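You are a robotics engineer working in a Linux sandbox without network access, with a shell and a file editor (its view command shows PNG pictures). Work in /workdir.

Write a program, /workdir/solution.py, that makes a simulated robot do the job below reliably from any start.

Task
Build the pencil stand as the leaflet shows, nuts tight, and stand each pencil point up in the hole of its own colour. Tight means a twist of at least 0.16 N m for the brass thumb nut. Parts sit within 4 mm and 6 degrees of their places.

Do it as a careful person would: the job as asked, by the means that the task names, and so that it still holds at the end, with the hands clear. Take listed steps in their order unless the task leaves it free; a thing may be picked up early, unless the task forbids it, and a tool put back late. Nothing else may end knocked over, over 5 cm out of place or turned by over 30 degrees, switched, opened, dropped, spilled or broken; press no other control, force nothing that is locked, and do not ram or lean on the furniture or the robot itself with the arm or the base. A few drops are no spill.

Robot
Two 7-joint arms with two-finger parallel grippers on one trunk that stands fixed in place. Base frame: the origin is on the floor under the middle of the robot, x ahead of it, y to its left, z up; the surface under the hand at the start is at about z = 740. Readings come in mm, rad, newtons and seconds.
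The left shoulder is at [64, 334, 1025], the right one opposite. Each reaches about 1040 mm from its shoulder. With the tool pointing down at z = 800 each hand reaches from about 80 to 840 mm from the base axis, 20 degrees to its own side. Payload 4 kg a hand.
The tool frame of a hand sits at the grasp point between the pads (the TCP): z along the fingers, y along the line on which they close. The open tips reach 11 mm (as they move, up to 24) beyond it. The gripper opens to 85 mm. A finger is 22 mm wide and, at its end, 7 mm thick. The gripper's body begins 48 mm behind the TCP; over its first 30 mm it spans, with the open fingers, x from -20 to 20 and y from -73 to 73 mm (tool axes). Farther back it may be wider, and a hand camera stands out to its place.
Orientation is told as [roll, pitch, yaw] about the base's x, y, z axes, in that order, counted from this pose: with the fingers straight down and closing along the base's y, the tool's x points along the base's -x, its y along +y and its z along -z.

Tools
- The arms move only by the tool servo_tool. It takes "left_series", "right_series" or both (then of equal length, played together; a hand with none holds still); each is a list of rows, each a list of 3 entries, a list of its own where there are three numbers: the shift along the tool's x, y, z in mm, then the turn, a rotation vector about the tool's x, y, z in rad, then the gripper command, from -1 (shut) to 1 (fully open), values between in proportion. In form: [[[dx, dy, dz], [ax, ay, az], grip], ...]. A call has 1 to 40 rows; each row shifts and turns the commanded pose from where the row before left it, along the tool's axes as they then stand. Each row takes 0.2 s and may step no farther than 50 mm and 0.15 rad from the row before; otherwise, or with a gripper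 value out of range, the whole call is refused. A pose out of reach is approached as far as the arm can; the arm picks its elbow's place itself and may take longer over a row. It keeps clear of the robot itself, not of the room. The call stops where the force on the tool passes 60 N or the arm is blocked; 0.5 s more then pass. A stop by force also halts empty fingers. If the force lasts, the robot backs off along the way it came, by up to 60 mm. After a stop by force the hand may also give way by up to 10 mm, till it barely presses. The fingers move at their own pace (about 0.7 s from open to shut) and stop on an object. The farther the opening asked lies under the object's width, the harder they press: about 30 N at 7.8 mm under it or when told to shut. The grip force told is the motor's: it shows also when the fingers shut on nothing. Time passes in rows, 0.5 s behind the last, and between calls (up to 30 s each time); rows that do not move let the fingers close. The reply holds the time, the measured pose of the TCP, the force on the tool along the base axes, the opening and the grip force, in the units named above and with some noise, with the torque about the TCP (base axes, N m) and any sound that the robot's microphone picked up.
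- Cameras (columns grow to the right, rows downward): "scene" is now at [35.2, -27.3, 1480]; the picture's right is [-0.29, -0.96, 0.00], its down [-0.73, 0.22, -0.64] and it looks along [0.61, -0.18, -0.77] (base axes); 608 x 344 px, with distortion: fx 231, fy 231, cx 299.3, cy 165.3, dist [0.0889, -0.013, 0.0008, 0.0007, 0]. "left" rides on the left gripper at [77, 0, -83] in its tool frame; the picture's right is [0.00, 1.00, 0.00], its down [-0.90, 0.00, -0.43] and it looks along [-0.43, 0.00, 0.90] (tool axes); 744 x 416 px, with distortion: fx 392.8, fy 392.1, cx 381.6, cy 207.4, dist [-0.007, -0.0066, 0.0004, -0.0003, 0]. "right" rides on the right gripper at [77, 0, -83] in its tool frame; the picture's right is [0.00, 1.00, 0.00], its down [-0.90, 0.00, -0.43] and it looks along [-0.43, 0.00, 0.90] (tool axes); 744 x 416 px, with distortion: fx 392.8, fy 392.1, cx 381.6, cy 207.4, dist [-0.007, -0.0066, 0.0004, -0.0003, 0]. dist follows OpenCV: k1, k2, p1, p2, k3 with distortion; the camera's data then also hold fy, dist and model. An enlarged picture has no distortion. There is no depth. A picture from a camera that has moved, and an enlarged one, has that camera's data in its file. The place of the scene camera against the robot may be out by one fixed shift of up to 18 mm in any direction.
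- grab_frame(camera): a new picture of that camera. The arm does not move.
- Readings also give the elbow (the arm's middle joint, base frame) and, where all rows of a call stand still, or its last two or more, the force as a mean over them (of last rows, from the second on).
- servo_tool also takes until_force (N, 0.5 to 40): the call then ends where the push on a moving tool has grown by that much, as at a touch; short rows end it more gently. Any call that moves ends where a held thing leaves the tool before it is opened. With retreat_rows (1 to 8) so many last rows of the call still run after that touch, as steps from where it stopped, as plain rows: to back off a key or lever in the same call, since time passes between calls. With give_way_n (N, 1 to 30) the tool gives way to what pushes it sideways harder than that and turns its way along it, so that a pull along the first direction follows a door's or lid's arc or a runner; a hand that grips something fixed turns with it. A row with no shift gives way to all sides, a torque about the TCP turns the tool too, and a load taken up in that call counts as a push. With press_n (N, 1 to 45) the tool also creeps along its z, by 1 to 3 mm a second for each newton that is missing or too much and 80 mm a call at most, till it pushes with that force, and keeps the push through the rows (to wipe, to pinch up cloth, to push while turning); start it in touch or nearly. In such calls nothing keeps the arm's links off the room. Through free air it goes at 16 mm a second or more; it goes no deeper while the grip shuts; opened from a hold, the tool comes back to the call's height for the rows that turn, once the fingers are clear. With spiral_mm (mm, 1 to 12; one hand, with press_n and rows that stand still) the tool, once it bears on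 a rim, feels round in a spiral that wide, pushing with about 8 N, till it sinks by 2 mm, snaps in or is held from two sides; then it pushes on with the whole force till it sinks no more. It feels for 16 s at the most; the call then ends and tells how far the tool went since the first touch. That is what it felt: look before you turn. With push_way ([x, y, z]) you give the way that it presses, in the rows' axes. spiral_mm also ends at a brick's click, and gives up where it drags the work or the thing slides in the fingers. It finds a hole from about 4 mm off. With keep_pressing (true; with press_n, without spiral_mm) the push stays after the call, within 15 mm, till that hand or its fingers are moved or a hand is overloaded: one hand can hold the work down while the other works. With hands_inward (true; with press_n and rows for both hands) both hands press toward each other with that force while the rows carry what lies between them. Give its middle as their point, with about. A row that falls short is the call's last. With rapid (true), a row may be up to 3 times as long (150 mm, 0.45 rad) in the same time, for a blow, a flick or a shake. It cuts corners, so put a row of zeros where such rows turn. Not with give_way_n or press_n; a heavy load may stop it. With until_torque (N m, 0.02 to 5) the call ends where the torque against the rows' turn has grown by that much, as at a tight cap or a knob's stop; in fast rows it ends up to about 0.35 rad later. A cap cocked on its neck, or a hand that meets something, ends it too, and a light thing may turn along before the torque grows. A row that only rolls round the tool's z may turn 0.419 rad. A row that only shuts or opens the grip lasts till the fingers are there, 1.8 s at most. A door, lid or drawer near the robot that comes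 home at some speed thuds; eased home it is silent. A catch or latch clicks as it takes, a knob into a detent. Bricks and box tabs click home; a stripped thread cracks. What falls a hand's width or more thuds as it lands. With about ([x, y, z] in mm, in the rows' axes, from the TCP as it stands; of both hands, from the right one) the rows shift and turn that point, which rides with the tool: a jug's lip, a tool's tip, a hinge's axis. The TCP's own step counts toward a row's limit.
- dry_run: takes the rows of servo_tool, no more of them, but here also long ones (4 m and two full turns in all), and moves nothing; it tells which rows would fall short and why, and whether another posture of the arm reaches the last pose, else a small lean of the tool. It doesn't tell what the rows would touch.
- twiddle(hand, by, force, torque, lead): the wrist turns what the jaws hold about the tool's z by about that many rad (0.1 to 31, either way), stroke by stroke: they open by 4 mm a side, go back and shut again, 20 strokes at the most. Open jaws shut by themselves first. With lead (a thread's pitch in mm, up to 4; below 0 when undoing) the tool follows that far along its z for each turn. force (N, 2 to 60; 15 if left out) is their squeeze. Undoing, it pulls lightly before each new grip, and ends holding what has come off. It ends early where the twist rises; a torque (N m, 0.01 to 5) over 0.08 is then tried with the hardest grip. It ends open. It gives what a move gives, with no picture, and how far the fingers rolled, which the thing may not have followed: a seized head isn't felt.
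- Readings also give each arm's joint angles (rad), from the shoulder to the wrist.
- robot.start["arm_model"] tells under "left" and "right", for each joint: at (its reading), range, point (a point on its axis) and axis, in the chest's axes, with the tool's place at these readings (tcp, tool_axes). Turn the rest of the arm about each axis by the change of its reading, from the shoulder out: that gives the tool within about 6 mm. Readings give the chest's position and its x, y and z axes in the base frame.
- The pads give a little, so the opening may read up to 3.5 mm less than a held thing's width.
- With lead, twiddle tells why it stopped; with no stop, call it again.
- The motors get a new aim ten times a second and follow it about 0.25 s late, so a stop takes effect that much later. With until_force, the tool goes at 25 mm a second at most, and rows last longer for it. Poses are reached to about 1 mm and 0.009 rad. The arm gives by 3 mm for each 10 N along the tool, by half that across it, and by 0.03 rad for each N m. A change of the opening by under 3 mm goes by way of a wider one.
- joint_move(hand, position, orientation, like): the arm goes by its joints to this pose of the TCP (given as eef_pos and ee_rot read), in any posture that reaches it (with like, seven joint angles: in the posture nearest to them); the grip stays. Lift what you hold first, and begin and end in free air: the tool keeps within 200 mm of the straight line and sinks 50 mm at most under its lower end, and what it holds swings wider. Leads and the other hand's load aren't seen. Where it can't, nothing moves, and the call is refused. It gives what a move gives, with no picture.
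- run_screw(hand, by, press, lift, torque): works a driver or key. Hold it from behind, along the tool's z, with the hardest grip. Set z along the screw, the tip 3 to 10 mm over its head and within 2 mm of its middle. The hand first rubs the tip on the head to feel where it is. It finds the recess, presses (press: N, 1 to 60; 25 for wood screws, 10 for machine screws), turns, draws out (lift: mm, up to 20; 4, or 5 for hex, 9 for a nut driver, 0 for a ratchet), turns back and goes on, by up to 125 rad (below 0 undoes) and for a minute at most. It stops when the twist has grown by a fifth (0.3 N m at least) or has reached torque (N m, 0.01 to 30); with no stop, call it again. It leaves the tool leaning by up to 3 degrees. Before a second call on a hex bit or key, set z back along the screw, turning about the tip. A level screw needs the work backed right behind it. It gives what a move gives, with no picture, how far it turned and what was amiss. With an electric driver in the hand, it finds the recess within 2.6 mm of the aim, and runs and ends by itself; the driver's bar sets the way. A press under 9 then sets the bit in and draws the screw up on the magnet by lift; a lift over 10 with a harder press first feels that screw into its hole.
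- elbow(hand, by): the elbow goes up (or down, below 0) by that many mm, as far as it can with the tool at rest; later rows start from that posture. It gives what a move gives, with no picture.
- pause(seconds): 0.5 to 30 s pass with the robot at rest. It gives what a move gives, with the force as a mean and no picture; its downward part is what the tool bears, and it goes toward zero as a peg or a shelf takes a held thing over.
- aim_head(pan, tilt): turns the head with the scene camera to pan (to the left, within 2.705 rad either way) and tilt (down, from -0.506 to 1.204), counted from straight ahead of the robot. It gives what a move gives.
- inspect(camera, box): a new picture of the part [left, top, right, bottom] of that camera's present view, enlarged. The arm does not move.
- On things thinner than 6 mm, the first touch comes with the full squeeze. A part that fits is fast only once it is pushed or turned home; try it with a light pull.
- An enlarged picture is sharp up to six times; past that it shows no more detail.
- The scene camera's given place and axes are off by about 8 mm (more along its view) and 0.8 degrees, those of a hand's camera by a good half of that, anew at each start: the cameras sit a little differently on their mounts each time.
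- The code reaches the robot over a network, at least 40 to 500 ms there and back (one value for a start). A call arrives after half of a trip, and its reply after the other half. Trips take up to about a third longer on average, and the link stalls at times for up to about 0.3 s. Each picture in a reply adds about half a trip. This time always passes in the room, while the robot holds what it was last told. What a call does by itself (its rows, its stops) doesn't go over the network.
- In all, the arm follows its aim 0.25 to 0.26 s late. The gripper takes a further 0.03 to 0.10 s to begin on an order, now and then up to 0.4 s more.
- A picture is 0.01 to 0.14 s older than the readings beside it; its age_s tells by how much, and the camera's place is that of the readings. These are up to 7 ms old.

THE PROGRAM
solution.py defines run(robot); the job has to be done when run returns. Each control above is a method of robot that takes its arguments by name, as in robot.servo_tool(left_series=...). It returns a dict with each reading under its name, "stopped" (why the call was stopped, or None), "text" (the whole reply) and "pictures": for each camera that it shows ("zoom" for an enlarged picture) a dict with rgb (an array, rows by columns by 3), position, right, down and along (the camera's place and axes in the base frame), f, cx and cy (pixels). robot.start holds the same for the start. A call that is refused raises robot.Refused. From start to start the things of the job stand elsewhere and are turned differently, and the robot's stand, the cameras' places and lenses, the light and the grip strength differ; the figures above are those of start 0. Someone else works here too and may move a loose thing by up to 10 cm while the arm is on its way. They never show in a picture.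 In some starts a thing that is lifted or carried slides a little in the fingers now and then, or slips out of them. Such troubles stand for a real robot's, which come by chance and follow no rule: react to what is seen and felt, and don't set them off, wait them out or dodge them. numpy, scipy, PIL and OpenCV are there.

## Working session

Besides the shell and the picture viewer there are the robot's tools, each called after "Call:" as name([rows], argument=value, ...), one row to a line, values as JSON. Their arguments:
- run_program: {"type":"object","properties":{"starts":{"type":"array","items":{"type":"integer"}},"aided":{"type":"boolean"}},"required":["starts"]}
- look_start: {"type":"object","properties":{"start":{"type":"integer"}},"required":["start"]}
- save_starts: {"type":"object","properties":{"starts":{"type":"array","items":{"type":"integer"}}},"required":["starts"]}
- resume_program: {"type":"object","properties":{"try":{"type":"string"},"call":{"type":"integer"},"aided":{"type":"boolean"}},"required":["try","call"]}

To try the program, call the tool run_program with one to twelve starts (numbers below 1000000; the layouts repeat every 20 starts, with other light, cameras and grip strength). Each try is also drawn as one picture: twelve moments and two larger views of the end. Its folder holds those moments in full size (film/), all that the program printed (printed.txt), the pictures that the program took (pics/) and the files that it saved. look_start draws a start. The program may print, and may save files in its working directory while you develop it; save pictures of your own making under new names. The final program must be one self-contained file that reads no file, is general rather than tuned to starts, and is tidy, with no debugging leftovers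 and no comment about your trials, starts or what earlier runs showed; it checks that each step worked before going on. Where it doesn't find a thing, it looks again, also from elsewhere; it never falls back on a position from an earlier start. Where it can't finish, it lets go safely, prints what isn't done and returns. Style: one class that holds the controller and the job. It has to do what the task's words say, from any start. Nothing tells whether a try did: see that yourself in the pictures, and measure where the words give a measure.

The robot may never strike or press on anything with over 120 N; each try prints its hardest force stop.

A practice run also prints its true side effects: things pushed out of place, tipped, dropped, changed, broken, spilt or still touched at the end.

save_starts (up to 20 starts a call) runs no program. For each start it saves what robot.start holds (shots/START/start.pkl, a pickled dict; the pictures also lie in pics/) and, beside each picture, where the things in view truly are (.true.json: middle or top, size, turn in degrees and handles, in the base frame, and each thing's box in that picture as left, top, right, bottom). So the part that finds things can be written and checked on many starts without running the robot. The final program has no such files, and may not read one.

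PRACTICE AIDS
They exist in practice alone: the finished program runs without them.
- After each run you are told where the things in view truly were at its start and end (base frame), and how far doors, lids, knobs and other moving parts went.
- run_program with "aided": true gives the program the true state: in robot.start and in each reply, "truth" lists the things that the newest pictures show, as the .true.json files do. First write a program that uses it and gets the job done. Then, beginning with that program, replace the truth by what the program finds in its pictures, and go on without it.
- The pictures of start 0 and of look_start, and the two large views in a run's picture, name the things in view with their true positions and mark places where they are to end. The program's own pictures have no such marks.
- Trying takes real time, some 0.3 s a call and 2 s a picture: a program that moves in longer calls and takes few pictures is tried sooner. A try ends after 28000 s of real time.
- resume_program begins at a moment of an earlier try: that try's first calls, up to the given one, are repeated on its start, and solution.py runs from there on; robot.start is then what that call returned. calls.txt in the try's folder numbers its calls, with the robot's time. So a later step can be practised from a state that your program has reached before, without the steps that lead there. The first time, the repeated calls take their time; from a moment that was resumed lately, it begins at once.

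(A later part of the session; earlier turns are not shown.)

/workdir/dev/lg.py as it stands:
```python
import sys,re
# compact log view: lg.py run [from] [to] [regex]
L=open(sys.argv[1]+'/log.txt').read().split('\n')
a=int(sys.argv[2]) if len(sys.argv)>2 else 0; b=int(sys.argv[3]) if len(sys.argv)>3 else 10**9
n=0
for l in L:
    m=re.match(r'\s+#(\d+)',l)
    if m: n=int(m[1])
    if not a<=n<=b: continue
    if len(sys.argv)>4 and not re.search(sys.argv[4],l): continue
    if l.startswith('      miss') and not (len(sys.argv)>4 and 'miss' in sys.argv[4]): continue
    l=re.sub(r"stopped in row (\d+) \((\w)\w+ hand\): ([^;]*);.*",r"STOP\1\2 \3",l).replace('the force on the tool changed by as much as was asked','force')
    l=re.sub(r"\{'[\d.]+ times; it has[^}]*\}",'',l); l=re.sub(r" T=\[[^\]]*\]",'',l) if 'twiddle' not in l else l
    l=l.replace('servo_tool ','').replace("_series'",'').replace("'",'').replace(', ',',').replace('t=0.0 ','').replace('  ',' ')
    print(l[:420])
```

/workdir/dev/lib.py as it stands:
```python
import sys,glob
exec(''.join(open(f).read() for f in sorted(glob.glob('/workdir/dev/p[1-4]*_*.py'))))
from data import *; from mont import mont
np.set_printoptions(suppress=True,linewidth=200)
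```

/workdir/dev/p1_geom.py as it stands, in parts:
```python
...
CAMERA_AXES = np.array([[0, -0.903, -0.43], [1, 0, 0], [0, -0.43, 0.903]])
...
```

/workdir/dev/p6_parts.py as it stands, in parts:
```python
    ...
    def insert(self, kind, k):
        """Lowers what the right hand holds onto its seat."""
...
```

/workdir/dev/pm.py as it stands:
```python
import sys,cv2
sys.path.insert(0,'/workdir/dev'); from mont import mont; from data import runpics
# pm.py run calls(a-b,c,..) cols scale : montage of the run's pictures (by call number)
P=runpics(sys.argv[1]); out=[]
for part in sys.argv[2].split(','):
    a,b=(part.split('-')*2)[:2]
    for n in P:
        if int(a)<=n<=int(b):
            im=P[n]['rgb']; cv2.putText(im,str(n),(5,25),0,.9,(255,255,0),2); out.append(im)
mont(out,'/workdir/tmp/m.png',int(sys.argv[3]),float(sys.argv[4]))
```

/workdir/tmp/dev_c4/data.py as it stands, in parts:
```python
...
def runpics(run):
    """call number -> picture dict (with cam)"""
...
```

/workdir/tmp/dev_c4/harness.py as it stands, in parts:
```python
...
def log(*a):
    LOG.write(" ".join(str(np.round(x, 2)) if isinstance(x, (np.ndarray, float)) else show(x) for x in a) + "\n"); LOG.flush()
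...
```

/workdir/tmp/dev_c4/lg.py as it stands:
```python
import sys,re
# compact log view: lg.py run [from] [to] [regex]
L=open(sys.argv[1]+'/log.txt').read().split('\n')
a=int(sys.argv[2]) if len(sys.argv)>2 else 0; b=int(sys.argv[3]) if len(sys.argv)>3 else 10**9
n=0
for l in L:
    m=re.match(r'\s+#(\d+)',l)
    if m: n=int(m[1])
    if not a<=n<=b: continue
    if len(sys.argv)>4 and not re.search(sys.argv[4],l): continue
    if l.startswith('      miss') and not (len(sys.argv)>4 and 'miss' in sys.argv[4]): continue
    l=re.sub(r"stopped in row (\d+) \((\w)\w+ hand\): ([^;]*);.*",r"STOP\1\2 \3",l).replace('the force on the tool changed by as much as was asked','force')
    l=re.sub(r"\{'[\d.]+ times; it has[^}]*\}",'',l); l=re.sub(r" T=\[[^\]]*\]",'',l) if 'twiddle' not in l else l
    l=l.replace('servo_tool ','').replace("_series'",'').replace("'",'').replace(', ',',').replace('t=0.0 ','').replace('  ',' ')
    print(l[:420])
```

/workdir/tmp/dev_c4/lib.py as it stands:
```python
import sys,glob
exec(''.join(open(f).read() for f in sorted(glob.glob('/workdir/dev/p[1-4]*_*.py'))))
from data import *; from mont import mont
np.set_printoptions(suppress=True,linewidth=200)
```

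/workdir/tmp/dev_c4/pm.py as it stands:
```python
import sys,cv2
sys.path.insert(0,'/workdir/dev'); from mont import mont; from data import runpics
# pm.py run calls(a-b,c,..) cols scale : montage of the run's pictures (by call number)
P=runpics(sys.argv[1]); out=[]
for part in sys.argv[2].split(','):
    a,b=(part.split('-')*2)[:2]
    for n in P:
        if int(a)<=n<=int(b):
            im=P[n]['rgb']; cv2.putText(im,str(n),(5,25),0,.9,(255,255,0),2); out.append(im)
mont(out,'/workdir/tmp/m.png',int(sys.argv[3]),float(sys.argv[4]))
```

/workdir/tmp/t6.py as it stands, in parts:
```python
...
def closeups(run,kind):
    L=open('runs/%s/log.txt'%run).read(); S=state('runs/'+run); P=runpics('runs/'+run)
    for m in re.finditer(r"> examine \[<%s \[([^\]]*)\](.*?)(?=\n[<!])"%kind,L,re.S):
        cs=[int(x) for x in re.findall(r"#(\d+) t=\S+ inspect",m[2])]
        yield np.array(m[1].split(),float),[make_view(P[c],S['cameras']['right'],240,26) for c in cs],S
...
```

```bash
cd /workdir; python3 dev/lg.py runs/018_start33 132 165 | grep -v "^>\|^<" | cut -c1-420;  grep -E "twiddle|TEXT|TWIDDLE" runs/018_start23/log.txt | cut -c1-600 | tail -22
```

```text
 #132 t=263.9 {right: 13} right p=[692.4,-304.5,876.9] F=[-0.3,-0.1,-0.5] w=21.8 ff=38.1 j=[0.3,1.0,0.6,1.0,-0.5,1.3,0.2] 
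 #133 inspect {camera: right,box: [0,0,744,416]} 
STAND 0.52 [-0.83 0.38 -0.  -0.83]
LOAD 0.99 <nut [-0.1 1.3 22.9] [-0.012 -0.008 -1.  ] 0> <nut [-0.1 0. 20. ] [-0.002 0.003 -1.  ] 0>
 #134 t=265.1 {right: 1} right p=[693.0,-306.0,866.9] F=[-0.3,-0.5,0.1] w=21.8 ff=38.0 j=[0.3,1.0,0.6,1.0,-0.5,1.3,0.2] 
ABOVE [ 0.59 -0.1 12.99]
 #135 t=266.8 {until_force: 7,right: 6} right p=[692.3,-306.1,863.3] F=[0.0,0.0,0.1] w=21.8 ff=37.9 j=[0.3,1.0,0.6,1.0,-0.5,1.3,0.2] {stopped: "STOP5r force
TOUCH [-0.11 -0.22 9.39]
 #136 t=284.0 {press_n: 8,spiral_mm: 2,push_way: [0.002,-0.003,1.0],right: 1} right p=[692.2,-306.2,862.9] F=[2.4,-2.0,6.1] w=21.8 ff=38.1 j=[0.3,1.0,0.6,1.0,-0.5,1.3,0.2] {the right tool went since the first touch: [0.0,0.0,-0.5]}
   TEXT the right tool went since the first touch: [0.0,0.0,-0.5]
TOUCH [-0.11 -0.31 8.99]
 #137 t=300.8 {press_n: 8,spiral_mm: 4,push_way: [0.002,-0.003,1.0],right: 1} right p=[693.6,-302.3,861.6] F=[-10.7,-2.1,9.7] w=21.8 ff=37.4 j=[0.3,1.0,0.5,1.0,-0.4,1.3,0.1] {the right tool went since the first touch: [1.4,3.7,-1.4]}
   TEXT the right tool went since the first touch: [1.4,3.7,-1.4]
TOUCH [0.9 3.52 7.69]
 #138 t=361.5 twiddle {hand: right,by: 31,force: 15,torque: 0.22,lead: 1.0} right p=[693.5,-302.6,859.1] F=[0.3,-0.9,-0.5] T=[0.01,0.02,0.01] w=34.5 ff=0.1 j=[0.3,1.0,0.7,1.0,-0.6,1.4,-3.0] {fingers rolled: 15.708,strokes: 6}
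   TEXT fingers rolled: 15.708 | strokes: 6
TWIDDLE 15.71 -5.19
 #139 t=431.4 twiddle {hand: right,by: 31,force: 15,torque: 0.22,lead: 1.0} right p=[693.7,-303.2,857.0] F=[1.3,-0.5,-0.1] T=[-0.03,0.0,0.02] w=34.5 ff=0.1 j=[0.3,1.0,0.6,1.0,-0.5,1.3,-2.8] {fingers rolled: 15.533,strokes: 6}
   TEXT fingers rolled: 15.533 | strokes: 6
TWIDDLE 31.24 -3.09
 #140 t=478.4 twiddle {hand: right,by: 31,force: 15,torque: 0.22,lead: 1.0} right p=[694.4,-303.2,856.5] F=[0.5,0.4,-0.2] T=[-0.02,0.03,-0.01] w=34.5 ff=0.1 j=[0.0,0.9,0.0,1.0,-0.1,1.2,-0.3] {stopped: the twist at the wrist rose to the torque asked for,fingers rolled: 6.493,strokes: 5}
   TEXT fingers rolled: 6.493 | strokes: 5 | stopped: the twist at the wrist rose to the torque asked for
TWIDDLE 37.73 -2.6
 #141 t=479.9 {right: 2} right p=[695.1,-303.6,886.6] F=[-0.1,0.2,-0.5] w=33.5 ff=0.2 j=[0.0,0.9,0.0,0.9,-0.1,1.3,-0.3] 
 #142 inspect {camera: right,box: [0,0,744,416]} 
STAND 0.53 [ 0.72 -0.16 -0.  1.79]
 #143 t=483.3 {right: 10} right p=[458.7,-297.1,882.5] F=[-0.8,0.3,0.1] w=33.5 ff=0.0 j=[0.4,0.5,0.8,2.1,-0.9,0.9,-1.0] 
 #144 inspect {camera: right,box: [268,105,489,229]} 
 #145 t=488.5 {right: 15} right p=[445.0,-214.0,882.7] F=[-0.1,-0.1,0.0] w=33.5 ff=0.1 j=[-0.0,0.5,-0.8,2.0,1.0,0.9,1.0] 
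 #146 inspect {camera: right,box: [271,100,494,225]} 
EXAMINED <nut [ 482.9 -248.7 750.2] [0. 0. 1.] 0> 0.89 741.21 [1.00,1.00]
 #147 t=492.9 {right: 12} right p=[484.1,-248.6,804.5] F=[-0.6,-0.6,0.6] w=34.8 ff=0.0 j=[0.5,0.7,0.5,1.9,-0.4,0.7,0.1] 
 #148 inspect {camera: right,box: [237,154,527,316]} 
SEEN <nut [ 483.1 -249.5 749.9] [-0. 0. 1.] 0.46> 0.7 [ 0.12 -0.81 -0. ]
 #149 t=493.9 {right: 1} right p=[482.7,-249.0,795.4] F=[0.3,-0.7,0.6] w=34.8 ff=0.0 j=[0.5,0.7,0.5,1.9,-0.5,0.7,0.1] 
 #150 t=495.8 {until_force: 6,right: 6} right p=[483.3,-247.5,771.0] F=[0.5,-0.4,0.1] w=34.8 ff=0.1 j=[0.5,0.7,0.4,1.9,-0.5,0.6,0.1] 
 #151 t=496.8 {right: 1} right p=[482.4,-247.4,771.1] F=[0.3,0.3,-0.4] w=22.1 ff=37.7 j=[0.5,0.7,0.4,1.9,-0.5,0.6,0.1] 
 #152 t=497.6 {right: 1} right p=[482.6,-247.2,795.5] F=[0.1,0.2,-0.5] w=22.1 ff=37.4 j=[0.5,0.7,0.5,1.9,-0.5,0.7,0.1] 
HELD <nut [ 0.8 0. 21.2] [ 0.002 -0.  -1.  ] 0.46>
 #153 t=499.9 {right: 7} right p=[641.6,-336.1,875.0] F=[0.3,-0.3,0.6] w=22.1 ff=38.2 j=[0.2,0.8,0.5,1.2,-0.4,1.2,0.2] 
 #154 inspect {camera: right,box: [0,0,744,416]} 
STAND 0.55 [ 0.56 -0.36 -0.  0.29]
LOAD 0.97 <nut [-0.2 1.6 21.1] [-0.016 -0.01 -1.  ] 0.46> <nut [ 0.8 0. 21.2] [ 0.002 -0.  -1.  ] 0.46>
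 #155 t=500.9 {right: 1} right p=[638.5,-336.7,868.4] F=[0.6,-0.5,-0.1] w=22.1 ff=37.4 j=[0.2,0.8,0.5,1.3,-0.4,1.1,0.2] 
ABOVE [-0.56 0.21 13.3 ]
 #156 t=503.0 {until_force: 7,right: 6} right p=[637.5,-337.5,863.3] F=[0.1,0.7,0.9] w=22.1 ff=37.8 j=[0.2,0.8,0.5,1.3,-0.4,1.1,0.3] {stopped: "STOP6r force
TOUCH [-1.5 -0.7  8.21]
 #157 t=520.3 {press_n: 8,spiral_mm: 2,push_way: [-0.002,0.0,1.0],right: 1} right p=[631.0,-337.6,858.4] F=[-1.6,-2.6,9.7] w=22.1 ff=38.0 j=[0.2,0.8,0.5,1.3,-0.4,1.1,0.2] {the right tool went since the first touch: [-6.2,0.2,-4.7]}
   TEXT the right tool went since the first touch: [-6.2,0.2,-4.7]
TOUCH [-8.01 -1.02 3.31]
TOUCH [-8.01 -1.02 3.31]
 #158 t=541.8 twiddle {hand: right,by: 31,force: 15,torque: 0.22,lead: 1.0} right p=[641.3,-333.2,857.5] F=[-0.2,-0.7,-0.2] T=[-0.01,-0.02,0.02] w=0.1 ff=30.3 j=[0.2,0.8,0.4,1.3,-0.3,1.1,-0.0] {stopped: the grip shut on nothing,fingers rolled: 3.316,strokes: 2}
   TEXT fingers rolled: 3.316 | strokes: 2 | stopped: the grip shut on nothing
TWIDDLE 3.32 -2.4
 #159 t=543.9 twiddle {hand: right,by: 31,force: 15,torque: 0.22,lead: 1.0} right p=[641.3,-333.2,857.5] F=[0.4,0.6,-0.1] T=[-0.04,0.01,-0.01] w=0.1 ff=30.4 j=[0.2,0.8,0.4,1.3,-0.3,1.1,-0.0] {stopped: the jaws are shut,and hold nothing,fingers rolled: 0.0,strokes: 0}
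   TEXT fingers rolled: 0.0 | strokes: 0 | stopped: the jaws are shut,and hold nothing
TWIDDLE 3.32 -2.4
 #160 t=546.1 twiddle {hand: right,by: 31,force: 15,torque: 0.22,lead: 1.0} right p=[641.3,-333.2,857.5] F=[-0.3,-0.6,0.0] T=[-0.01,0.0,-0.01] w=0.1 ff=30.4 j=[0.2,0.8,0.4,1.3,-0.3,1.1,-0.0] {stopped: the jaws are shut,and hold nothing,fingers rolled: 0.0,strokes: 0}
   TEXT fingers rolled: 0.0 | strokes: 0 | stopped: the jaws are shut,and hold nothing
TWIDDLE 3.32 -2.4
 #161 t=548.2 twiddle {hand: right,by: 31,force: 15,torque: 0.22,lead: 1.0} right p=[641.3,-333.3,857.5] F=[0.8,-0.2,0.0] T=[0.01,0.0,0.01] w=0.1 ff=30.6 j=[0.2,0.8,0.4,1.3,-0.3,1.1,-0.0] {stopped: the jaws are shut,and hold nothing,fingers rolled: 0.0,strokes: 0}
   TEXT fingers rolled: 0.0 | strokes: 0 | stopped: the jaws are shut,and hold nothing
TWIDDLE 3.32 -2.4
 #162 t=550.3 twiddle {hand: right,by: 31,force: 15,torque: 0.22,lead: 1.0} right p=[641.3,-333.2,857.5] F=[-0.3,0.7,1.2] T=[0.02,-0.06,-0.01] w=0.1 ff=30.2 j=[0.2,0.8,0.4,1.3,-0.3,1.1,-0.0] {stopped: the jaws are shut,and hold nothing,fingers rolled: 0.0,strokes: 0}
   TEXT fingers rolled: 0.0 | strokes: 0 | stopped: the jaws are shut,and hold nothing
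TWIDDLE 3.32 -2.4
 #163 t=551.3 {right: 2} right p=[639.7,-332.3,886.0] F=[-0.5,0.1,0.1] w=32.7 ff=0.1 j=[0.2,0.8,0.4,1.2,-0.3,1.2,-0.0] 
! tighten the nut did not get tight
! fit the nut did not get tight
! attempt the nut did not get tight
 #164 t=553.3 {left: 3} left p=[419.0,521.4,1080.5] F=[0.2,-0.3,0.1] w=85.3 ff=0.1 j=[-1.6,0.6,-1.6,1.6,0.5,1.3,0.3] 
 #165 t=556.7 {right: 13} right p=[417.2,-520.7,1080.9] F=[0.1,-0.3,0.3] w=32.7 ff=0.0 j=[-0.5,0.1,0.2,1.7,-0.3,1.2,1.1] 
  #155 t=641.6 twiddle {'hand': 'right', 'by': 31, 'force': 15, 'torque': 0.22, 'lead': 1.0} right p=[495.5, -172.6, 857.9] F=[-0.4, -0.5, -0.1] T=[-0.02, -0.01, 0.01] w=0.0 ff=22.0 j=[0.7, 0.6, 0.5, 1.7, -0.4, 0.9, -0.2] {'stopped': 'the jaws are shut, and hold nothing', 'fingers rolled': 0.0, 'strokes': 0}
     TEXT fingers rolled: 0.0 | strokes: 0 | stopped: the jaws are shut, and hold nothing
TWIDDLE 3.66 -4.4
  #156 t=643.7 twiddle {'hand': 'right', 'by': 31, 'force': 15, 'torque': 0.22, 'lead': 1.0} right p=[495.5, -172.6, 857.9] F=[-0.3, -0.4, -0.5] T=[0.02, 0.01, 0.01] w=0.0 ff=21.6 j=[0.7, 0.6, 0.5, 1.7, -0.4, 0.9, -0.2] {'stopped': 'the jaws are shut, and hold nothing', 'fingers rolled': 0.0, 'strokes': 0}
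     TEXT fingers rolled: 0.0 | strokes: 0 | stopped: the jaws are shut, and hold nothing
TWIDDLE 3.66 -4.4
  #157 t=645.8 twiddle {'hand': 'right', 'by': 31, 'force': 15, 'torque': 0.22, 'lead': 1.0} right p=[495.5, -172.6, 857.9] F=[0.2, -0.5, 0.1] T=[0.05, 0.01, 0.01] w=0.0 ff=21.6 j=[0.7, 0.6, 0.5, 1.7, -0.4, 0.9, -0.2] {'stopped': 'the jaws are shut, and hold nothing', 'fingers rolled': 0.0, 'strokes': 0}
     TEXT fingers rolled: 0.0 | strokes: 0 | stopped: the jaws are shut, and hold nothing
TWIDDLE 3.66 -4.4
  #158 t=647.9 twiddle {'hand': 'right', 'by': 31, 'force': 15, 'torque': 0.22, 'lead': 1.0} right p=[495.5, -172.6, 857.9] F=[0.2, -0.9, -0.3] T=[0.01, 0.0, -0.01] w=0.0 ff=21.9 j=[0.7, 0.6, 0.5, 1.7, -0.4, 0.9, -0.2] {'stopped': 'the jaws are shut, and hold nothing', 'fingers rolled': 0.0, 'strokes': 0}
     TEXT fingers rolled: 0.0 | strokes: 0 | stopped: the jaws are shut, and hold nothing
TWIDDLE 3.66 -4.4
     TEXT the right tool went since the first touch: [2.9, 2.0, -3.5]
  #185 t=774.6 twiddle {'hand': 'right', 'by': 31, 'force': 15, 'torque': 0.22, 'lead': 1.0} right p=[495.0, -168.6, 854.5] F=[0.4, 0.0, -0.2] T=[-0.04, 0.0, 0.0] w=34.7 ff=0.2 j=[0.9, 0.8, 1.0, 1.7, -0.7, 1.1, -3.1] {'fingers rolled': 16.232, 'strokes': 6}
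     TEXT fingers rolled: 16.232 | strokes: 6
TWIDDLE 16.23 -2.84
  #186 t=844.4 twiddle {'hand': 'right', 'by': 31, 'force': 15, 'torque': 0.22, 'lead': 1.0} right p=[496.0, -168.8, 852.0] F=[0.1, -0.3, 0.2] T=[-0.01, 0.01, 0.04] w=34.7 ff=0.1 j=[0.9, 0.8, 1.0, 1.8, -0.7, 1.0, -3.1] {'fingers rolled': 15.708, 'strokes': 6}
     TEXT fingers rolled: 15.708 | strokes: 6
TWIDDLE 31.94 -0.34
  #187 t=883.0 twiddle {'hand': 'right', 'by': 31, 'force': 15, 'torque': 0.22, 'lead': 1.0} right p=[495.7, -168.6, 852.4] F=[-0.5, 0.8, 0.8] T=[-0.01, -0.04, -0.03] w=34.7 ff=0.0 j=[0.8, 0.7, 0.7, 1.7, -0.5, 0.9, -2.3] {'stopped': 'the twist at the wrist rose to the torque asked for', 'fingers rolled': 5.864, 'strokes': 4}
     TEXT fingers rolled: 5.864 | strokes: 4 | stopped: the twist at the wrist rose to the torque asked for
TWIDDLE 37.8 -0.72
```

```bash
cd /workdir; cat > tmp/t22.py <<'EOF'
import re,sys,glob,numpy as np
sys.path.insert(0,'dev')
from lib import *
np.set_printoptions(suppress=True,precision=1,linewidth=200)
def arr(s): return np.array([float(x) for x in s.replace(',',' ').split()])
for run in sorted(glob.glob('runs/%s_start*'%sys.argv[1])):
    L=open(run+'/log.txt').read().split('\n'); P=runpics(run)
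    on=False
    print('==',run)
    for l in L:
        m=re.match(r'\s+#(\d+) t=\S+ inspect',l)
        if m: last=int(m[1])
        if l.startswith('> insert ['): on=True; kind=l[10:].split(',')[0]; T=[]; sp=0; tw=[]
        if on and l.startswith('LOAD'):
            a=re.findall(r'\[([^\]]*)\]',l); seen,held=arr(a[0]),arr(a[2]); sh=l.split()[1]
            pic=P[last]; R=np.c_[pic['right'],pic['down'],pic['along']]@CAMERA_AXES.T
        if on and l.startswith('TOUCH'): T.append(arr(l[7:-1]))
        if on and 'spiral_mm' in l: sp+=1
        if on and l.startswith(('< insert','! insert')):
            on=False
            if T:
                d=R@(seen-held)
                print('%-7s %s seen-held(tool) %-18s base %-18s first %-18s final %-18s  final+d %-18s sp%d'%(kind,sh,seen-held,d,T[0],T[-1],T[-1]+d,sp),'!!!' if l[0]=='!' else '')
        if l.startswith('TWIDDLE'): tl=l
        if l.startswith(('> attempt [nut','> attempt [cup')) and 'tl' in dir() and tl: print('     ',tl); tl=''
EOF
python3 tmp/t22.py 018 | grep -v "^cup"
```

```text
== runs/018_start0
spacer  1.0 seen-held(tool) [-1.1 -0.4  1.5]   base [-1.1  0.2 -1.5]   first [ 1.9 -1.6 65.7]   final [-0.1  0.1 -0.6]    final+d [-1.3  0.4 -2.1]   sp1 
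spacer  0.87 seen-held(tool) [-1.1 -0.4  0.7]   base [-1.   0.1 -0.9]   first [ 0.3 -2.3 65.9]   final [ 0.5 -0.6 -0.5]    final+d [-0.5 -0.5 -1.4]   sp1 
spacer  1.0 seen-held(tool) [-1.2 -0.3  0.5]   base [-1.2 -0.1 -0.5]   first [-1.1 -0.1 65.5]   final [ 0.7 -1.1 -0.7]    final+d [-0.6 -1.2 -1.2]   sp1 
ring    0.7 seen-held(tool) [-2.4 -1.8  1.1]   base [-2.9  0.7 -1.1]   first [ 0.3 -0.6  7.9]   final [ 0.3 -1.3  0.6]    final+d [-2.6 -0.6 -0.5]   sp0 
nut     0.97 seen-held(tool) [ 0.  -0.2 -1.4]   base [-0.   0.2  1.4]   first [1.8 0.9 5.6]      final [1.8 0.9 5.6]       final+d [1.8 1.1 7. ]      sp0 
      TWIDDLE 37.93 -1.19
nut     0.98 seen-held(tool) [1.2 0.3 0.5]      base [ 1.2 -0.1 -0.5]   first [1.2 0.1 8.1]      final [1.1 0.3 6.9]       final+d [2.3 0.2 6.4]      sp1 
      TWIDDLE 38.1 -1.29
nut     0.94 seen-held(tool) [ 0.2 -0.7 -2. ]   base [-0.   0.7  2. ]   first [0.6 0.4 5.9]      final [0.6 0.4 5.9]       final+d [0.6 1.2 7.9]      sp0 
      TWIDDLE 38.1 -2.05
== runs/018_start21
spacer  1.0 seen-held(tool) [-0.7  1.2 -0.1]   base [-0.5 -1.3  0.1]   first [-0.1  0.6 59.1]   final [-0.8  0.6 -0.1]    final+d [-1.4 -0.7  0. ]   sp0 
spacer  1.0 seen-held(tool) [-1.1  0.9 -0.1]   base [-1.  -1.   0.1]   first [ 1.8  0.6 61.2]   final [ 0.7  0.6 -0. ]    final+d [-0.3 -0.5  0.1]   sp0 
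spacer  0.97 seen-held(tool) [0.7 0.7 0.9]      base [ 0.2 -1.3  0.1]   first [ 0.1 -0.3 60.1]   final [ 0.5 -0.2 34.8]    final+d [ 0.7 -1.5 34.8]   sp0 !!!
spacer  0.95 seen-held(tool) [-0.9 -0.2  0.6]   base [-0.9 -0.1 -0.6]   first [-0.2  2.1 65.8]   final [-0.  -0.1 -0.2]    final+d [-1.  -0.2 -0.8]   sp1 
ring    0.63 seen-held(tool) [-2.9  0.2  2.3]   base [ 1.7 -2.4 -2.3]   first [-0.2  0.3 10.6]   final [-0.4  0.5  6.6]    final+d [ 1.2 -1.9  4.3]   sp0 !!!
== runs/018_start23
spacer  1.0 seen-held(tool) [ 1.2 -0.2  1.1]   base [ 1.1  0.6 -1.1]   first [-0.7 -0.5 65.7]   final [-2.4 -0.9 -0.4]    final+d [-1.3 -0.4 -1.5]   sp1 
spacer  0.96 seen-held(tool) [-0.3 -0.3  0.5]   base [-0.3  0.2 -0.5]   first [ 0.  -1.5 65.7]   final [-0.5  0.1 -0.4]    final+d [-0.8  0.3 -0.9]   sp1 
spacer  0.94 seen-held(tool) [ 0.1 -0.5  0.6]   base [ 0.   0.6 -0.6]   first [ 0.9 -1.3 65.5]   final [-0.8 -1.3  0.2]    final+d [-0.8 -0.8 -0.3]   sp1 
ring    0.68 seen-held(tool) [-0.7 -1.4  1.2]   base [-0.8 -1.3 -1.2]   first [ 1.1 -0.2 15.5]   final [ 1.  -1.2 -0.3]    final+d [ 0.2 -2.5 -1.5]   sp1 
nut     0.94 seen-held(tool) [ 0.5 -0.2 -1.1]   base [0.4 0.3 1.1]      first [ 0.2 -0.1  5.8]   final [ 0.2 -0.1  5.8]    final+d [0.6 0.2 6.9]      sp0 
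      TWIDDLE 37.8 -1.3
nut     0.97 seen-held(tool) [-0.3 -0.6 -1.3]   base [-0.5  0.5  1.3]   first [ 0.9 -0.6  5.8]   final [ 0.9 -0.6  5.8]    final+d [ 0.4 -0.1  7.1]   sp0 
      TWIDDLE 37.98 -1.0
nut     0.92 seen-held(tool) [ 1.1 -0.3 -1.1]   base [1.  0.6 1.1]      first [ 0.  -0.7  5.7]   final [ 0.  -0.7  5.7]    final+d [ 1.  -0.   6.8]   sp0 
      TWIDDLE 3.66 -4.4
nut     0.85 seen-held(tool) [-0.3 -0.9 -1.1]   base [-0.6  0.8  1.1]   first [-0.  -0.5  8.8]   final [2.7 1.8 5.4]       final+d [2.2 2.5 6.5]      sp1 
      TWIDDLE 37.8 -0.72
== runs/018_start24
spacer  1.0 seen-held(tool) [-0.2  0.8  0.1]   base [-0.1 -0.8 -0.1]   first [ 0.5 -0.1 64.3]   final [-0.8  0.7 -0.5]    final+d [-0.9 -0.2 -0.6]   sp1 
spacer  1.0 seen-held(tool) [-0.7  0.6  0.7]   base [-0.5 -0.8 -0.7]   first [-1.6  0.9 60.4]   final [0.1 1.2 0.3]       final+d [-0.4  0.4 -0.4]   sp0 
spacer  1.0 seen-held(tool) [-0.1  0.8  0.7]   base [ 0.4 -0.7 -0.7]   first [-0.8  0.1 62.4]   final [-1.3  0.3  0.1]    final+d [-1.  -0.5 -0.6]   sp0 
ring    0.67 seen-held(tool) [-1.2  1.3  1.8]   base [ 1.5 -0.9 -1.8]   first [-0.2 -0.7 11.1]   final [-0.8 -0.6 -0.1]    final+d [ 0.7 -1.5 -2. ]   sp0 
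nut     0.97 seen-held(tool) [ 0.7  0.8 -1. ]   base [ 0.8 -0.7  1. ]   first [-0.5 -0.2  5.7]   final [-0.5 -0.2  5.7]    final+d [ 0.3 -0.9  6.7]   sp0 
      TWIDDLE 37.87 -1.52
nut     0.92 seen-held(tool) [ 0.6  1.5 -1.9]   base [ 1.  -1.2  1.9]   first [-0.7 -0.2  7.5]   final [1.2 0.5 3.9]       final+d [ 2.3 -0.7  5.8]   sp1 
      TWIDDLE 38.28 -0.6
nut     1.0 seen-held(tool) [ 0.4  0.2 -0.9]   base [ 0.4 -0.1  0.9]   first [1.5 0.6 6. ]      final [1.5 0.6 6. ]       final+d [1.9 0.5 6.9]      sp0 
      TWIDDLE 38.28 0.39
== runs/018_start27
spacer  1.0 seen-held(tool) [-0.7  0.6  0.3]   base [-0.5 -0.8 -0.3]   first [-1.1  1.  60.6]   final [-0.2  1.1 -0.1]    final+d [-0.7  0.3 -0.4]   sp0 
spacer  0.97 seen-held(tool) [0.3 0.8 2.2]      base [ 1.1  1.9 -0.9]   first [ 0.  -0.2 65. ]   final [-1.2 -1.8 41.3]    final+d [-0.1  0.1 40.4]   sp1 !!!
spacer  1.0 seen-held(tool) [-0.2  0.6  0.4]   base [-0.1 -0.6 -0.4]   first [ 1.6 -0.1 65.6]   final [-0.7  0.8 -0.3]    final+d [-0.8  0.2 -0.7]   sp1 
spacer  1.0 seen-held(tool) [-0.7  0.9  0.8]   base [-0.4 -1.1 -0.8]   first [ 0.1 -0.5 60.5]   final [-0.1 -0.3 -0.2]    final+d [-0.5 -1.4 -1. ]   sp0 
ring    0.66 seen-held(tool) [-1.6  2.   0.5]   base [ 0.8 -2.4 -0.5]   first [ 0.7  0.9 14.5]   final [0.2 0.6 0.6]       final+d [ 1.  -1.8  0.1]   sp1 
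nut     0.91 seen-held(tool) [ 0.6  1.3 -0.3]   base [ 1.  -1.   0.3]   first [-0.7  0.7  6. ]   final [-0.7  0.7  6. ]    final+d [ 0.3 -0.3  6.3]   sp0 
      TWIDDLE 37.38 -5.8
nut     1.0 seen-held(tool) [ 0.1  0.5 -1.3]   base [ 0.2 -0.5  1.3]   first [0.6 0.3 6.3]      final [0.6 0.3 6.3]       final+d [ 0.7 -0.2  7.6]   sp0 
      TWIDDLE 37.63 -0.79
nut     0.91 seen-held(tool) [ 1.1  1.1 -1.2]   base [ 1.4 -0.7  1.2]   first [ 0.7 -0.6  8. ]   final [1.5 0.8 5.7]       final+d [2.9 0.1 6.9]      sp1 
      TWIDDLE 37.8 -1.98
== runs/018_start28
spacer  1.0 seen-held(tool) [-1.2  0.7  1.1]   base [-1.1 -0.9 -1.1]   first [-0.1 -0.7 66.1]   final [-0.7  0.7  0.1]    final+d [-1.8 -0.2 -1. ]   sp1 
spacer  1.0 seen-held(tool) [-0.6  0.3  0.6]   base [-0.5 -0.4 -0.6]   first [ 0.8  0.1 60.8]   final [0.2 0.2 0.1]       final+d [-0.3 -0.2 -0.5]   sp0 
spacer  0.91 seen-held(tool) [-0.4  1.3  0.2]   base [ 0.  -1.4 -0.2]   first [ 0.5  0.3 60. ]   final [ 0.  -0.   0.2]    final+d [ 0.  -1.4 -0. ]   sp0 
ring    0.66 seen-held(tool) [-2.3  2.1  1.3]   base [ 3.  -0.9 -1.3]   first [-0.8 -0.4  9.6]   final [-0.6 -0.5 -0.4]    final+d [ 2.4 -1.4 -1.7]   sp0 
nut     0.97 seen-held(tool) [-0.3  0.3 -0.5]   base [-0.3 -0.3  0.5]   first [-0.3 -0.2  7.9]   final [1.4 0.6 4.8]       final+d [1.1 0.3 5.3]      sp1 
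      TWIDDLE 37.75 -0.7
nut     1.0 seen-held(tool) [ 0.6  1.2 -1.2]   base [ 0.8 -1.1  1.2]   first [-0.7 -0.1  7.9]   final [1.2 1.4 5.4]       final+d [2.  0.3 6.6]      sp1 
      TWIDDLE 37.94 -1.0
nut     0.92 seen-held(tool) [ 0.7  0.6 -1.2]   base [ 0.8 -0.4  1.2]   first [0.3 1.3 5.8]      final [0.3 1.3 5.8]       final+d [1.2 1.  7. ]      sp0 
      TWIDDLE 38.61 -0.3
== runs/018_start33
spacer  1.0 seen-held(tool) [-1.2  0.8  1. ]   base [-1.2 -0.8 -1. ]   first [ 3.9 -0.6 65.3]   final [ 0.9  0.6 -0.3]    final+d [-0.3 -0.2 -1.3]   sp1 
spacer  1.0 seen-held(tool) [-0.5  1.8 -0.2]   base [-0.6 -1.8  0.2]   first [-1.3  1.6 61.2]   final [-1.7  1.7 -0.9]    final+d [-2.3 -0.1 -0.7]   sp0 
spacer  1.0 seen-held(tool) [-0.3  1.2  0.7]   base [-0.1 -1.2 -0.7]   first [-0.2 -0.5 59.4]   final [-0.3 -0.3 -0.3]    final+d [-0.4 -1.5 -1. ]   sp0 
ring    0.64 seen-held(tool) [-2.4  1.1  2. ]   base [ 2.3 -1.2 -2. ]   first [-0.1  2.  10.6]   final [ 0.7  1.4 -0. ]    final+d [ 3.1  0.3 -2. ]   sp0 
nut     0.99 seen-held(tool) [0.  1.3 2.9]      base [-0.  -1.3 -2.9]   first [-0.1 -0.2  9.4]   final [0.9 3.5 7.7]       final+d [0.9 2.2 4.8]      sp2 
      TWIDDLE 37.73 -2.6
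nut     0.97 seen-held(tool) [-1.   1.6 -0.1]   base [-1.1 -1.6  0.1]   first [-1.5 -0.7  8.2]   final [-8.  -1.   3.3]    final+d [-9.1 -2.6  3.4]   sp1 
      TWIDDLE 3.32 -2.4
== runs/018_start34
== runs/018_start35
spacer  0.95 seen-held(tool) [-2.7 -0.9 -1.5]   base [-2.8  0.5  1.5]   first [ 0.4  0.1 61.2]   final [ 0.8 -0.2 -2.1]    final+d [-2.   0.3 -0.6]   sp0 
spacer  1.0 seen-held(tool) [-0.5  0.2  0.6]   base [-0.5 -0.3 -0.6]   first [-0.1 -0.5 60.5]   final [-0.6 -0.3 -0.2]    final+d [-1.1 -0.5 -0.8]   sp0 
spacer  0.98 seen-held(tool) [-1.2 -1.5  0.7]   base [-1.6  1.1 -0.7]   first [ 0.1  1.3 65.7]   final [ 0.3 -1.  -0.7]    final+d [-1.3  0.  -1.4]   sp1 
ring    0.7 seen-held(tool) [0.5 1.7 0.8]      base [-1.6 -0.7 -0.8]   first [ 0.3  0.4 10.4]   final [0.7 0.3 6. ]       final+d [-0.9 -0.4  5.2]   sp0 !!!
== runs/018_start37
spacer  1.0 seen-held(tool) [-0.4  0.2  0.3]   base [-0.3 -0.3 -0.3]   first [-0.4  0.3 61.1]   final [-0.4  0.1 -0.1]    final+d [-0.7 -0.2 -0.4]   sp0 
spacer  0.94 seen-held(tool) [-0.8  0.5 -0.1]   base [-0.6 -0.7  0.1]   first [-0.4 -0.5 59.5]   final [-0.1 -0.2 -0.3]    final+d [-0.7 -0.9 -0.2]   sp0 
spacer  1.0 seen-held(tool) [-1.4 -0.1 -0.2]   base [-1.4 -0.3  0.2]   first [ 0.5 -0.1 61.4]   final [ 0.8 -0.3  0.2]    final+d [-0.6 -0.7  0.4]   sp0 
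ring    0.62 seen-held(tool) [ 0.2 -1.2 -0.2]   base [-1.1  0.6  0.2]   first [0.3 0.5 9.6]      final [0.6 0.6 6.3]       final+d [-0.5  1.2  6.5]   sp0 !!!
== runs/018_start38
spacer  1.0 seen-held(tool) [-0.9  0.4  0.7]   base [-0.7 -0.7 -0.7]   first [ 0.9 -0.6 58.4]   final [ 0.7  0.  -0. ]    final+d [-0.1 -0.6 -0.7]   sp0 
spacer  1.0 seen-held(tool) [-0.7  0.8  0.2]   base [-0.6 -0.9 -0.2]   first [-1.1 -1.2 65.8]   final [ 0.1  0.7 -0.1]    final+d [-0.5 -0.2 -0.3]   sp1 
spacer  1.0 seen-held(tool) [-0.7  1.5  0. ]   base [-0.2 -1.6  0. ]   first [-1.3 -1.1 65.9]   final [-0.2  0.8 -1. ]    final+d [-0.4 -0.9 -1. ]   sp1 
ring    0.61 seen-held(tool) [-2.3  0.6  1. ]   base [ 0.1  2.4 -1. ]   first [ 0.2 -0.8 15.2]   final [-1.1 -1.2  0.3]    final+d [-1.   1.2 -0.7]   sp1 
nut     0.93 seen-held(tool) [ 1.8  1.6 -1.5]   base [ 2.2 -1.   1.5]   first [ 1.1 -0.8  8. ]   final [-0.4  0.1  5.2]    final+d [ 1.8 -0.8  6.7]   sp1 
      TWIDDLE 38.08 -0.0
nut     0.88 seen-held(tool) [ 2.4  0.6 -1.7]   base [ 2.5 -0.2  1.7]   first [-1.2  0.2  5.8]   final [-1.2  0.2  5.8]    final+d [ 1.2 -0.1  7.5]   sp0 
      TWIDDLE 37.89 -1.02
nut     0.94 seen-held(tool) [ 1.4  0.9 -0.9]   base [ 1.5 -0.7  0.9]   first [ 0.1 -1.3  8.3]   final [-1.4  4.   5.4]    final+d [0.1 3.3 6.3]      sp1 
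      TWIDDLE 37.61 0.28
== runs/018_start39
spacer  1.0 seen-held(tool) [-1.5  0.3  0. ]   base [-1.4 -0.5 -0. ]   first [-0.2  0.3 60.3]   final [ 0.3  0.2 -0.4]    final+d [-1.2 -0.3 -0.4]   sp0 
spacer  0.98 seen-held(tool) [-0.4  0.2  0. ]   base [-0.4 -0.3  0. ]   first [-0.3  0.1 60.6]   final [-0.1  0.1 -0.3]    final+d [-0.4 -0.1 -0.3]   sp0 
spacer  0.96 seen-held(tool) [-0.7  0.2 -0.5]   base [-0.6 -0.4  0.5]   first [-0.6 -0.1 61.1]   final [-0.3  0.1 -0.5]    final+d [-0.9 -0.3  0. ]   sp0 
ring    0.64 seen-held(tool) [-0.3 -0.3  0.6]   base [-0.4 -0.2 -0.6]   first [-0.6  0.5  9.9]   final [0.6 0.4 0.5]       final+d [ 0.2  0.2 -0.1]   sp0 
nut     0.92 seen-held(tool) [ 0.6  0.3 -1.7]   base [ 0.6 -0.2  1.7]   first [ 0.2 -0.6  5.4]   final [ 0.2 -0.6  5.4]    final+d [ 0.8 -0.9  7.1]   sp0 
      TWIDDLE 37.61 -1.6
nut     0.9 seen-held(tool) [ 1.1  0.4 -2.1]   base [ 1.2 -0.2  2.1]   first [0.2 0.6 7.8]      final [ 1.2 -0.1  5.3]    final+d [ 2.4 -0.4  7.4]   sp1 
      TWIDDLE 37.79 -3.5
nut     0.91 seen-held(tool) [ 0.7  0.4 -1.6]   base [ 0.8 -0.2  1.6]   first [-0.2 -0.1  8. ]   final [ 0.7 -0.2  5. ]    final+d [ 1.5 -0.4  6.6]   sp1 
      TWIDDLE 37.61 -0.1
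```

```bash
cd /workdir; python3 dev/lg.py runs/018_start23 140 186 | grep -v "^> \(grip\|pick\)\|TEXT\|jaws are shut" | cut -c1-250 | awk '!/TWIDDLE 3.66/'; python3 dev/pm.py runs/018_start23 148-183 4 0.42
```

```text
 #140 t=603.1 {right: 11} right p=[429.7,80.5,804.1] F=[0.3,0.6,0.3] w=35.6 ff=0.1 j=[1.0,0.8,0.3,1.4,-0.3,0.9,0.3] 
 #141 inspect {camera: right,box: [226,144,519,307]} 
SEEN <nut [427.4 84.6 749. ] [-0. -0. 1.] 0.31> 0.86 [-1.16 -0.22 -0. ]
 #142 t=604.1 {right: 1} right p=[427.3,86.1,793.6] F=[-1.2,-0.2,-1.0] w=35.6 ff=0.1 j=[1.0,0.9,0.3,1.4,-0.3,0.9,0.3] 
 #143 t=604.9 {right: 1} right p=[427.0,86.0,793.7] F=[-0.1,-0.9,-0.4] w=35.6 ff=0.1 j=[1.0,0.9,0.3,1.4,-0.3,0.9,0.3] 
 #144 t=605.7 {right: 1} right p=[426.8,85.2,794.0] F=[-1.2,0.5,-0.3] w=35.6 ff=0.0 j=[1.0,0.9,0.3,1.4,-0.3,0.9,0.3] 
 #145 t=607.5 {until_force: 6,right: 6} right p=[428.8,85.5,769.7] F=[-0.4,0.0,-0.5] w=35.6 ff=0.1 j=[1.0,0.9,0.3,1.4,-0.3,0.9,0.4] 
 #146 t=608.7 {right: 1} right p=[428.6,85.4,769.5] F=[0.9,-0.1,-0.3] w=22.9 ff=26.6 j=[1.0,0.9,0.3,1.4,-0.3,0.9,0.4] 
 #147 t=609.5 {right: 1} right p=[427.6,85.5,793.7] F=[0.5,0.2,0.1] w=22.9 ff=27.0 j=[1.0,0.9,0.3,1.4,-0.3,0.9,0.3] 
HELD <nut [-0.9 0. 20.5] [-0.002 -0.  -1.  ] 0.31>
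> insert [nut,2] 
 #148 t=612.0 {right: 9} right p=[494.0,-168.0,874.6] F=[-0.4,-0.3,0.0] w=22.9 ff=26.8 j=[0.7,0.6,0.5,1.7,-0.3,0.9,0.3] 
 #149 inspect {camera: right,box: [0,0,744,416]} 
STAND 0.55 [-1.45 0.38 -0.  0.46]
LOAD 0.92 <nut [ 0.2 -0.3 19.4] [ 0.005 -0.  -1.  ] 0.31> <nut [-0.9 0. 20.5] [-0.002 -0.  -1.  ] 0.31>
 #150 t=613.0 {right: 1} right p=[496.6,-170.1,865.2] F=[0.0,0.8,-0.5] w=22.9 ff=26.6 j=[0.7,0.6,0.5,1.7,-0.4,0.9,0.3] 
 #151 t=613.8 {right: 1} right p=[496.5,-169.8,865.7] F=[0.3,-0.3,-0.6] w=22.9 ff=26.7 j=[0.7,0.6,0.5,1.7,-0.4,0.9,0.3] 
 #152 t=614.6 {right: 1} right p=[496.5,-171.2,866.7] F=[0.8,-1.0,0.2] w=22.9 ff=26.5 j=[0.7,0.6,0.5,1.7,-0.4,0.9,0.3] 
ABOVE [ 1.18 -1.18 13.2 ]
 #153 t=616.5 {until_force: 7,right: 6} right p=[495.4,-170.7,859.2] F=[-0.8,1.7,-0.8] w=22.1 ff=27.3 j=[0.7,0.6,0.5,1.7,-0.4,0.9,0.3] {stopped: "STOP6r force
TOUCH [ 0.03 -0.66 5.7 ]
TOUCH [ 0.03 -0.66 5.7 ]
TOUCH [ 0.03 -0.66 5.7 ]
< insert <nut [ 494.5 -170.3 833. ] [0. 0. 1.] 0>
> tighten [<nut [ 494.5 -170.3 833. ] [0. 0. 1.] 0>] 
 #154 t=639.5 twiddle {hand: right,by: 31,force: 15,torque: 0.22,lead: 1.0} right p=[495.5,-172.6,857.9] F=[-0.3,-0.7,0.8] T=[0.0,0.0,0.0] w=0.0 ff=21.7 j=[0.7,0.6,0.5,1.7,-0.4,0.9,-0.2] {stopped: the grip shut on nothing,fingers rolled: 3.665,stroke
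 #159 t=648.9 {right: 2} right p=[495.8,-172.9,889.1] F=[0.0,0.4,-0.2] w=32.9 ff=0.1 j=[0.7,0.6,0.5,1.7,-0.3,1.0,-0.3] 
! tighten the nut did not get tight
! fit the nut did not get tight
! attempt the nut did not get tight
> attempt [nut,2,1] 
> put_down [] 
 #160 t=650.5 {left: 1} left p=[417.7,520.7,1079.7] F=[0.2,-0.1,0.0] w=85.5 ff=0.1 j=[-1.6,0.8,-1.9,1.6,0.7,1.5,0.1] 
 #161 t=653.8 {right: 13} right p=[421.5,-518.8,1079.2] F=[0.1,-0.2,-0.5] w=32.9 ff=0.2 j=[-0.3,0.1,0.4,1.7,-0.3,1.2,1.1] 
 #162 t=657.3 {left: 12,right: 12} left p=[463.3,251.9,1017.1] F=[-0.2,-0.6,0.0] w=85.5 ff=0.1 j=[-1.1,1.4,-2.0,1.9,0.9,1.1,0.9] right p=[577.0,-421.8,1009.7] F=[0.2,0.1,0.1] w=84.6 ff=0.1 j=[-0.7,0.9,-0.3,0.9,-0.5,1.8,2.1] 
 #163 inspect {camera: left,box: [0,0,744,416]} 
 #164 inspect {camera: right,box: [0,0,744,416]} 
 #165 t=661.8 {left: 12,right: 12} left p=[498.8,47.2,1048.9] F=[-0.6,0.0,-0.4] w=85.5 ff=0.0 j=[0.3,0.3,-0.7,1.8,1.0,1.0,-1.6] right p=[557.1,-310.8,1057.0] F=[1.0,0.4,0.0] w=84.6 ff=0.0 j=[-0.5,0.3,-0.2,1.6,-0.6,1.1,2.0] 
 #166 inspect {camera: left,box: [0,0,744,416]} 
 #167 inspect {camera: right,box: [0,0,744,416]} 
> take_stock [[view,view,view,view]] 
< find_parts [<cup [ 636.3 -140.1 782.4] [-0.013 0.01  1.  ] 0.46>]
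< find_parts [<spacer [ 566.1 -342.7 782.7] [-0.089 0.143 0.986] 0.2>,<spacer [ 500.1 -182.9 794.2] [ 0.102 -0.188 0.977] 0.15>,<spacer [ 608.1 -345.2 777.2] [-0.062 0.021 0.998] 0.09>]
< find_parts [<nut [ 523.4 -170.6 843. ] [ 0.128 -0.012 0.992] 0.43>,<nut [ 789. -287.4 798.4] [0.734 0.676 0.057] 0.21>,<nut [ 532.3 -187.7 800.8] [0.974 0.196 0.117] 0.17>,<nut [ 523.6 -153.4 764.5] [-0.39 -0.009 0.921] 0.13>,<nut [ 525.4 -159.8 78
[<cup [ 636.3 -140.1 782.4] [-0.013 0.01  1.  ] 0.46>,<nut [ 523.4 -170.6 843. ] [ 0.128 -0.012 0.992] 0.43>]
 #168 t=670.4 {left: 13} left p=[418.9,517.4,1080.7] F=[-0.2,0.0,0.8] w=85.5 ff=0.1 j=[-0.5,0.1,0.2,1.7,-0.3,1.2,1.1] 
> fit [nut,2] 
> examine [<nut [ 523.4 -170.6 843. ] [ 0.128 -0.012 0.992] 0.43>] 
 #169 t=675.5 {right: 14} right p=[509.2,-222.3,972.8] F=[-0.3,-0.1,-1.1] w=84.6 ff=0.2 j=[0.8,0.5,1.1,1.8,-0.9,1.3,-1.2] 
 #170 inspect {camera: right,box: [270,109,492,233]} 
 #171 t=681.0 {right: 17} right p=[480.1,-140.2,978.3] F=[-0.1,1.5,0.0] w=84.6 ff=0.0 j=[-0.0,0.6,-1.0,1.7,0.9,1.3,1.2] 
 #172 inspect {camera: right,box: [272,101,492,224]} 
< find_parts [<nut [ 523.3 -171.5 834.1] [-0.009 -0.022 1.  ] 0.74>,<nut [ 519.6 -192.8 861.7] [0.123 0.986 0.112] 0.49>]
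EXAMINED <nut [ 523.1 -171.5 833.9] [ 0. -0. 1.] 0> 0.89 824.93 [0.99,0.99]
< gripping [[ 523.14 -171.53 853.81],R(z=[ 0. 0. -1.],x=[ 0.92 -0.4  0. ]),35.00,<nut [ 523.1 -171.5 833.9] [ 0. -0. 1.] 0.43>]
 #173 t=686.4 {right: 13} right p=[526.0,-171.8,889.0] F=[-0.5,-0.1,0.1] w=34.9 ff=0.1 j=[0.8,0.7,0.8,1.6,-0.5,1.1,-0.3] 
 #174 inspect {camera: right,box: [239,157,527,318]} 
SEEN <nut [ 523.2 -170.6 833.9] [ 0. -0. 1.] 0.43> 0.96 [ 0.07 0.95 -0. ]
 #175 t=687.4 {right: 1} right p=[521.3,-170.7,879.0] F=[-0.3,-0.3,-0.5] w=34.9 ff=0.1 j=[0.8,0.7,0.8,1.6,-0.5,1.1,-0.3] 
 #176 t=688.2 {right: 1} right p=[522.4,-171.1,878.4] F=[-0.1,-0.1,0.2] w=34.9 ff=0.0 j=[0.8,0.7,0.8,1.6,-0.5,1.1,-0.3] 
 #177 t=689.8 {until_force: 6,right: 5} right p=[522.1,-170.4,852.7] F=[-0.5,-0.8,-0.5] w=34.9 ff=0.0 j=[0.8,0.7,0.8,1.7,-0.6,1.0,-0.2] 
 #178 t=690.8 {right: 1} right p=[521.9,-170.2,852.6] F=[-0.5,-0.1,0.0] w=23.0 ff=27.0 j=[0.8,0.7,0.8,1.7,-0.6,1.0,-0.2] 
 #179 t=691.6 {right: 1} right p=[521.5,-170.7,878.2] F=[-0.3,0.5,-0.6] w=23.0 ff=26.7 j=[0.8,0.7,0.8,1.6,-0.5,1.1,-0.3] 
HELD <nut [ 1.5 0. 18.7] [-0.002 0.002 -1.  ] 0.43>
> insert [nut,2] 
 #180 t=693.3 {right: 5} right p=[493.1,-170.4,870.5] F=[0.4,-0.1,0.4] w=23.0 ff=26.9 j=[0.5,0.6,0.3,1.7,-0.2,0.9,0.1] 
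 #181 inspect {camera: right,box: [0,0,744,416]} 
STAND 0.64 [-0.45 0.45 -0.  0.77]
LOAD 0.85 <nut [ 1.2 -0.9 17.6] [ 0.001 0.012 -1.  ] 0.43> <nut [ 1.5 0. 18.7] [-0.002 0.002 -1.  ] 0.43>
 #182 t=694.4 {right: 1} right p=[491.4,-171.1,863.9] F=[0.2,0.8,0.1] w=23.0 ff=27.3 j=[0.5,0.6,0.3,1.7,-0.2,0.9,0.1] 
ABOVE [-0.64 -0.59 12.23]
 #183 t=696.2 {until_force: 7,right: 6} right p=[492.0,-171.0,860.5] F=[0.4,0.0,-0.2] w=23.0 ff=27.1 j=[0.5,0.6,0.3,1.7,-0.2,0.8,0.1] {stopped: "STOP6r force
TOUCH [-0.02 -0.49 8.84]
 #184 t=713.4 {press_n: 8,spiral_mm: 2,push_way: [0.002,-0.002,1.0],right: 1} right p=[494.9,-168.7,857.1] F=[-1.3,-1.3,6.4] w=21.8 ff=26.5 j=[0.5,0.6,0.2,1.7,-0.2,0.9,0.1] {the right tool went since the first touch: [2.9,2.0,-3.5]}
TOUCH [2.72 1.76 5.42]
TOUCH [2.72 1.76 5.42]
< insert <nut [ 493.6 -170.1 833. ] [0. 0. 1.] 0>
> tighten [<nut [ 493.6 -170.1 833. ] [0. 0. 1.] 0>] 
 #185 t=774.6 twiddle {hand: right,by: 31,force: 15,torque: 0.22,lead: 1.0} right p=[495.0,-168.6,854.5] F=[0.4,0.0,-0.2] T=[-0.04,0.0,0.0] w=34.7 ff=0.2 j=[0.9,0.8,1.0,1.7,-0.7,1.1,-3.1] {fingers rolled: 16.232,strokes: 6}
TWIDDLE 16.23 -2.84
 #186 t=844.4 twiddle {hand: right,by: 31,force: 15,torque: 0.22,lead: 1.0} right p=[496.0,-168.8,852.0] F=[0.1,-0.3,0.2] T=[-0.01,0.01,0.04] w=34.7 ff=0.1 j=[0.9,0.8,1.0,1.8,-0.7,1.0,-3.1] {fingers rolled: 15.708,strokes: 6}
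TWIDDLE 31.94 -0.34
```

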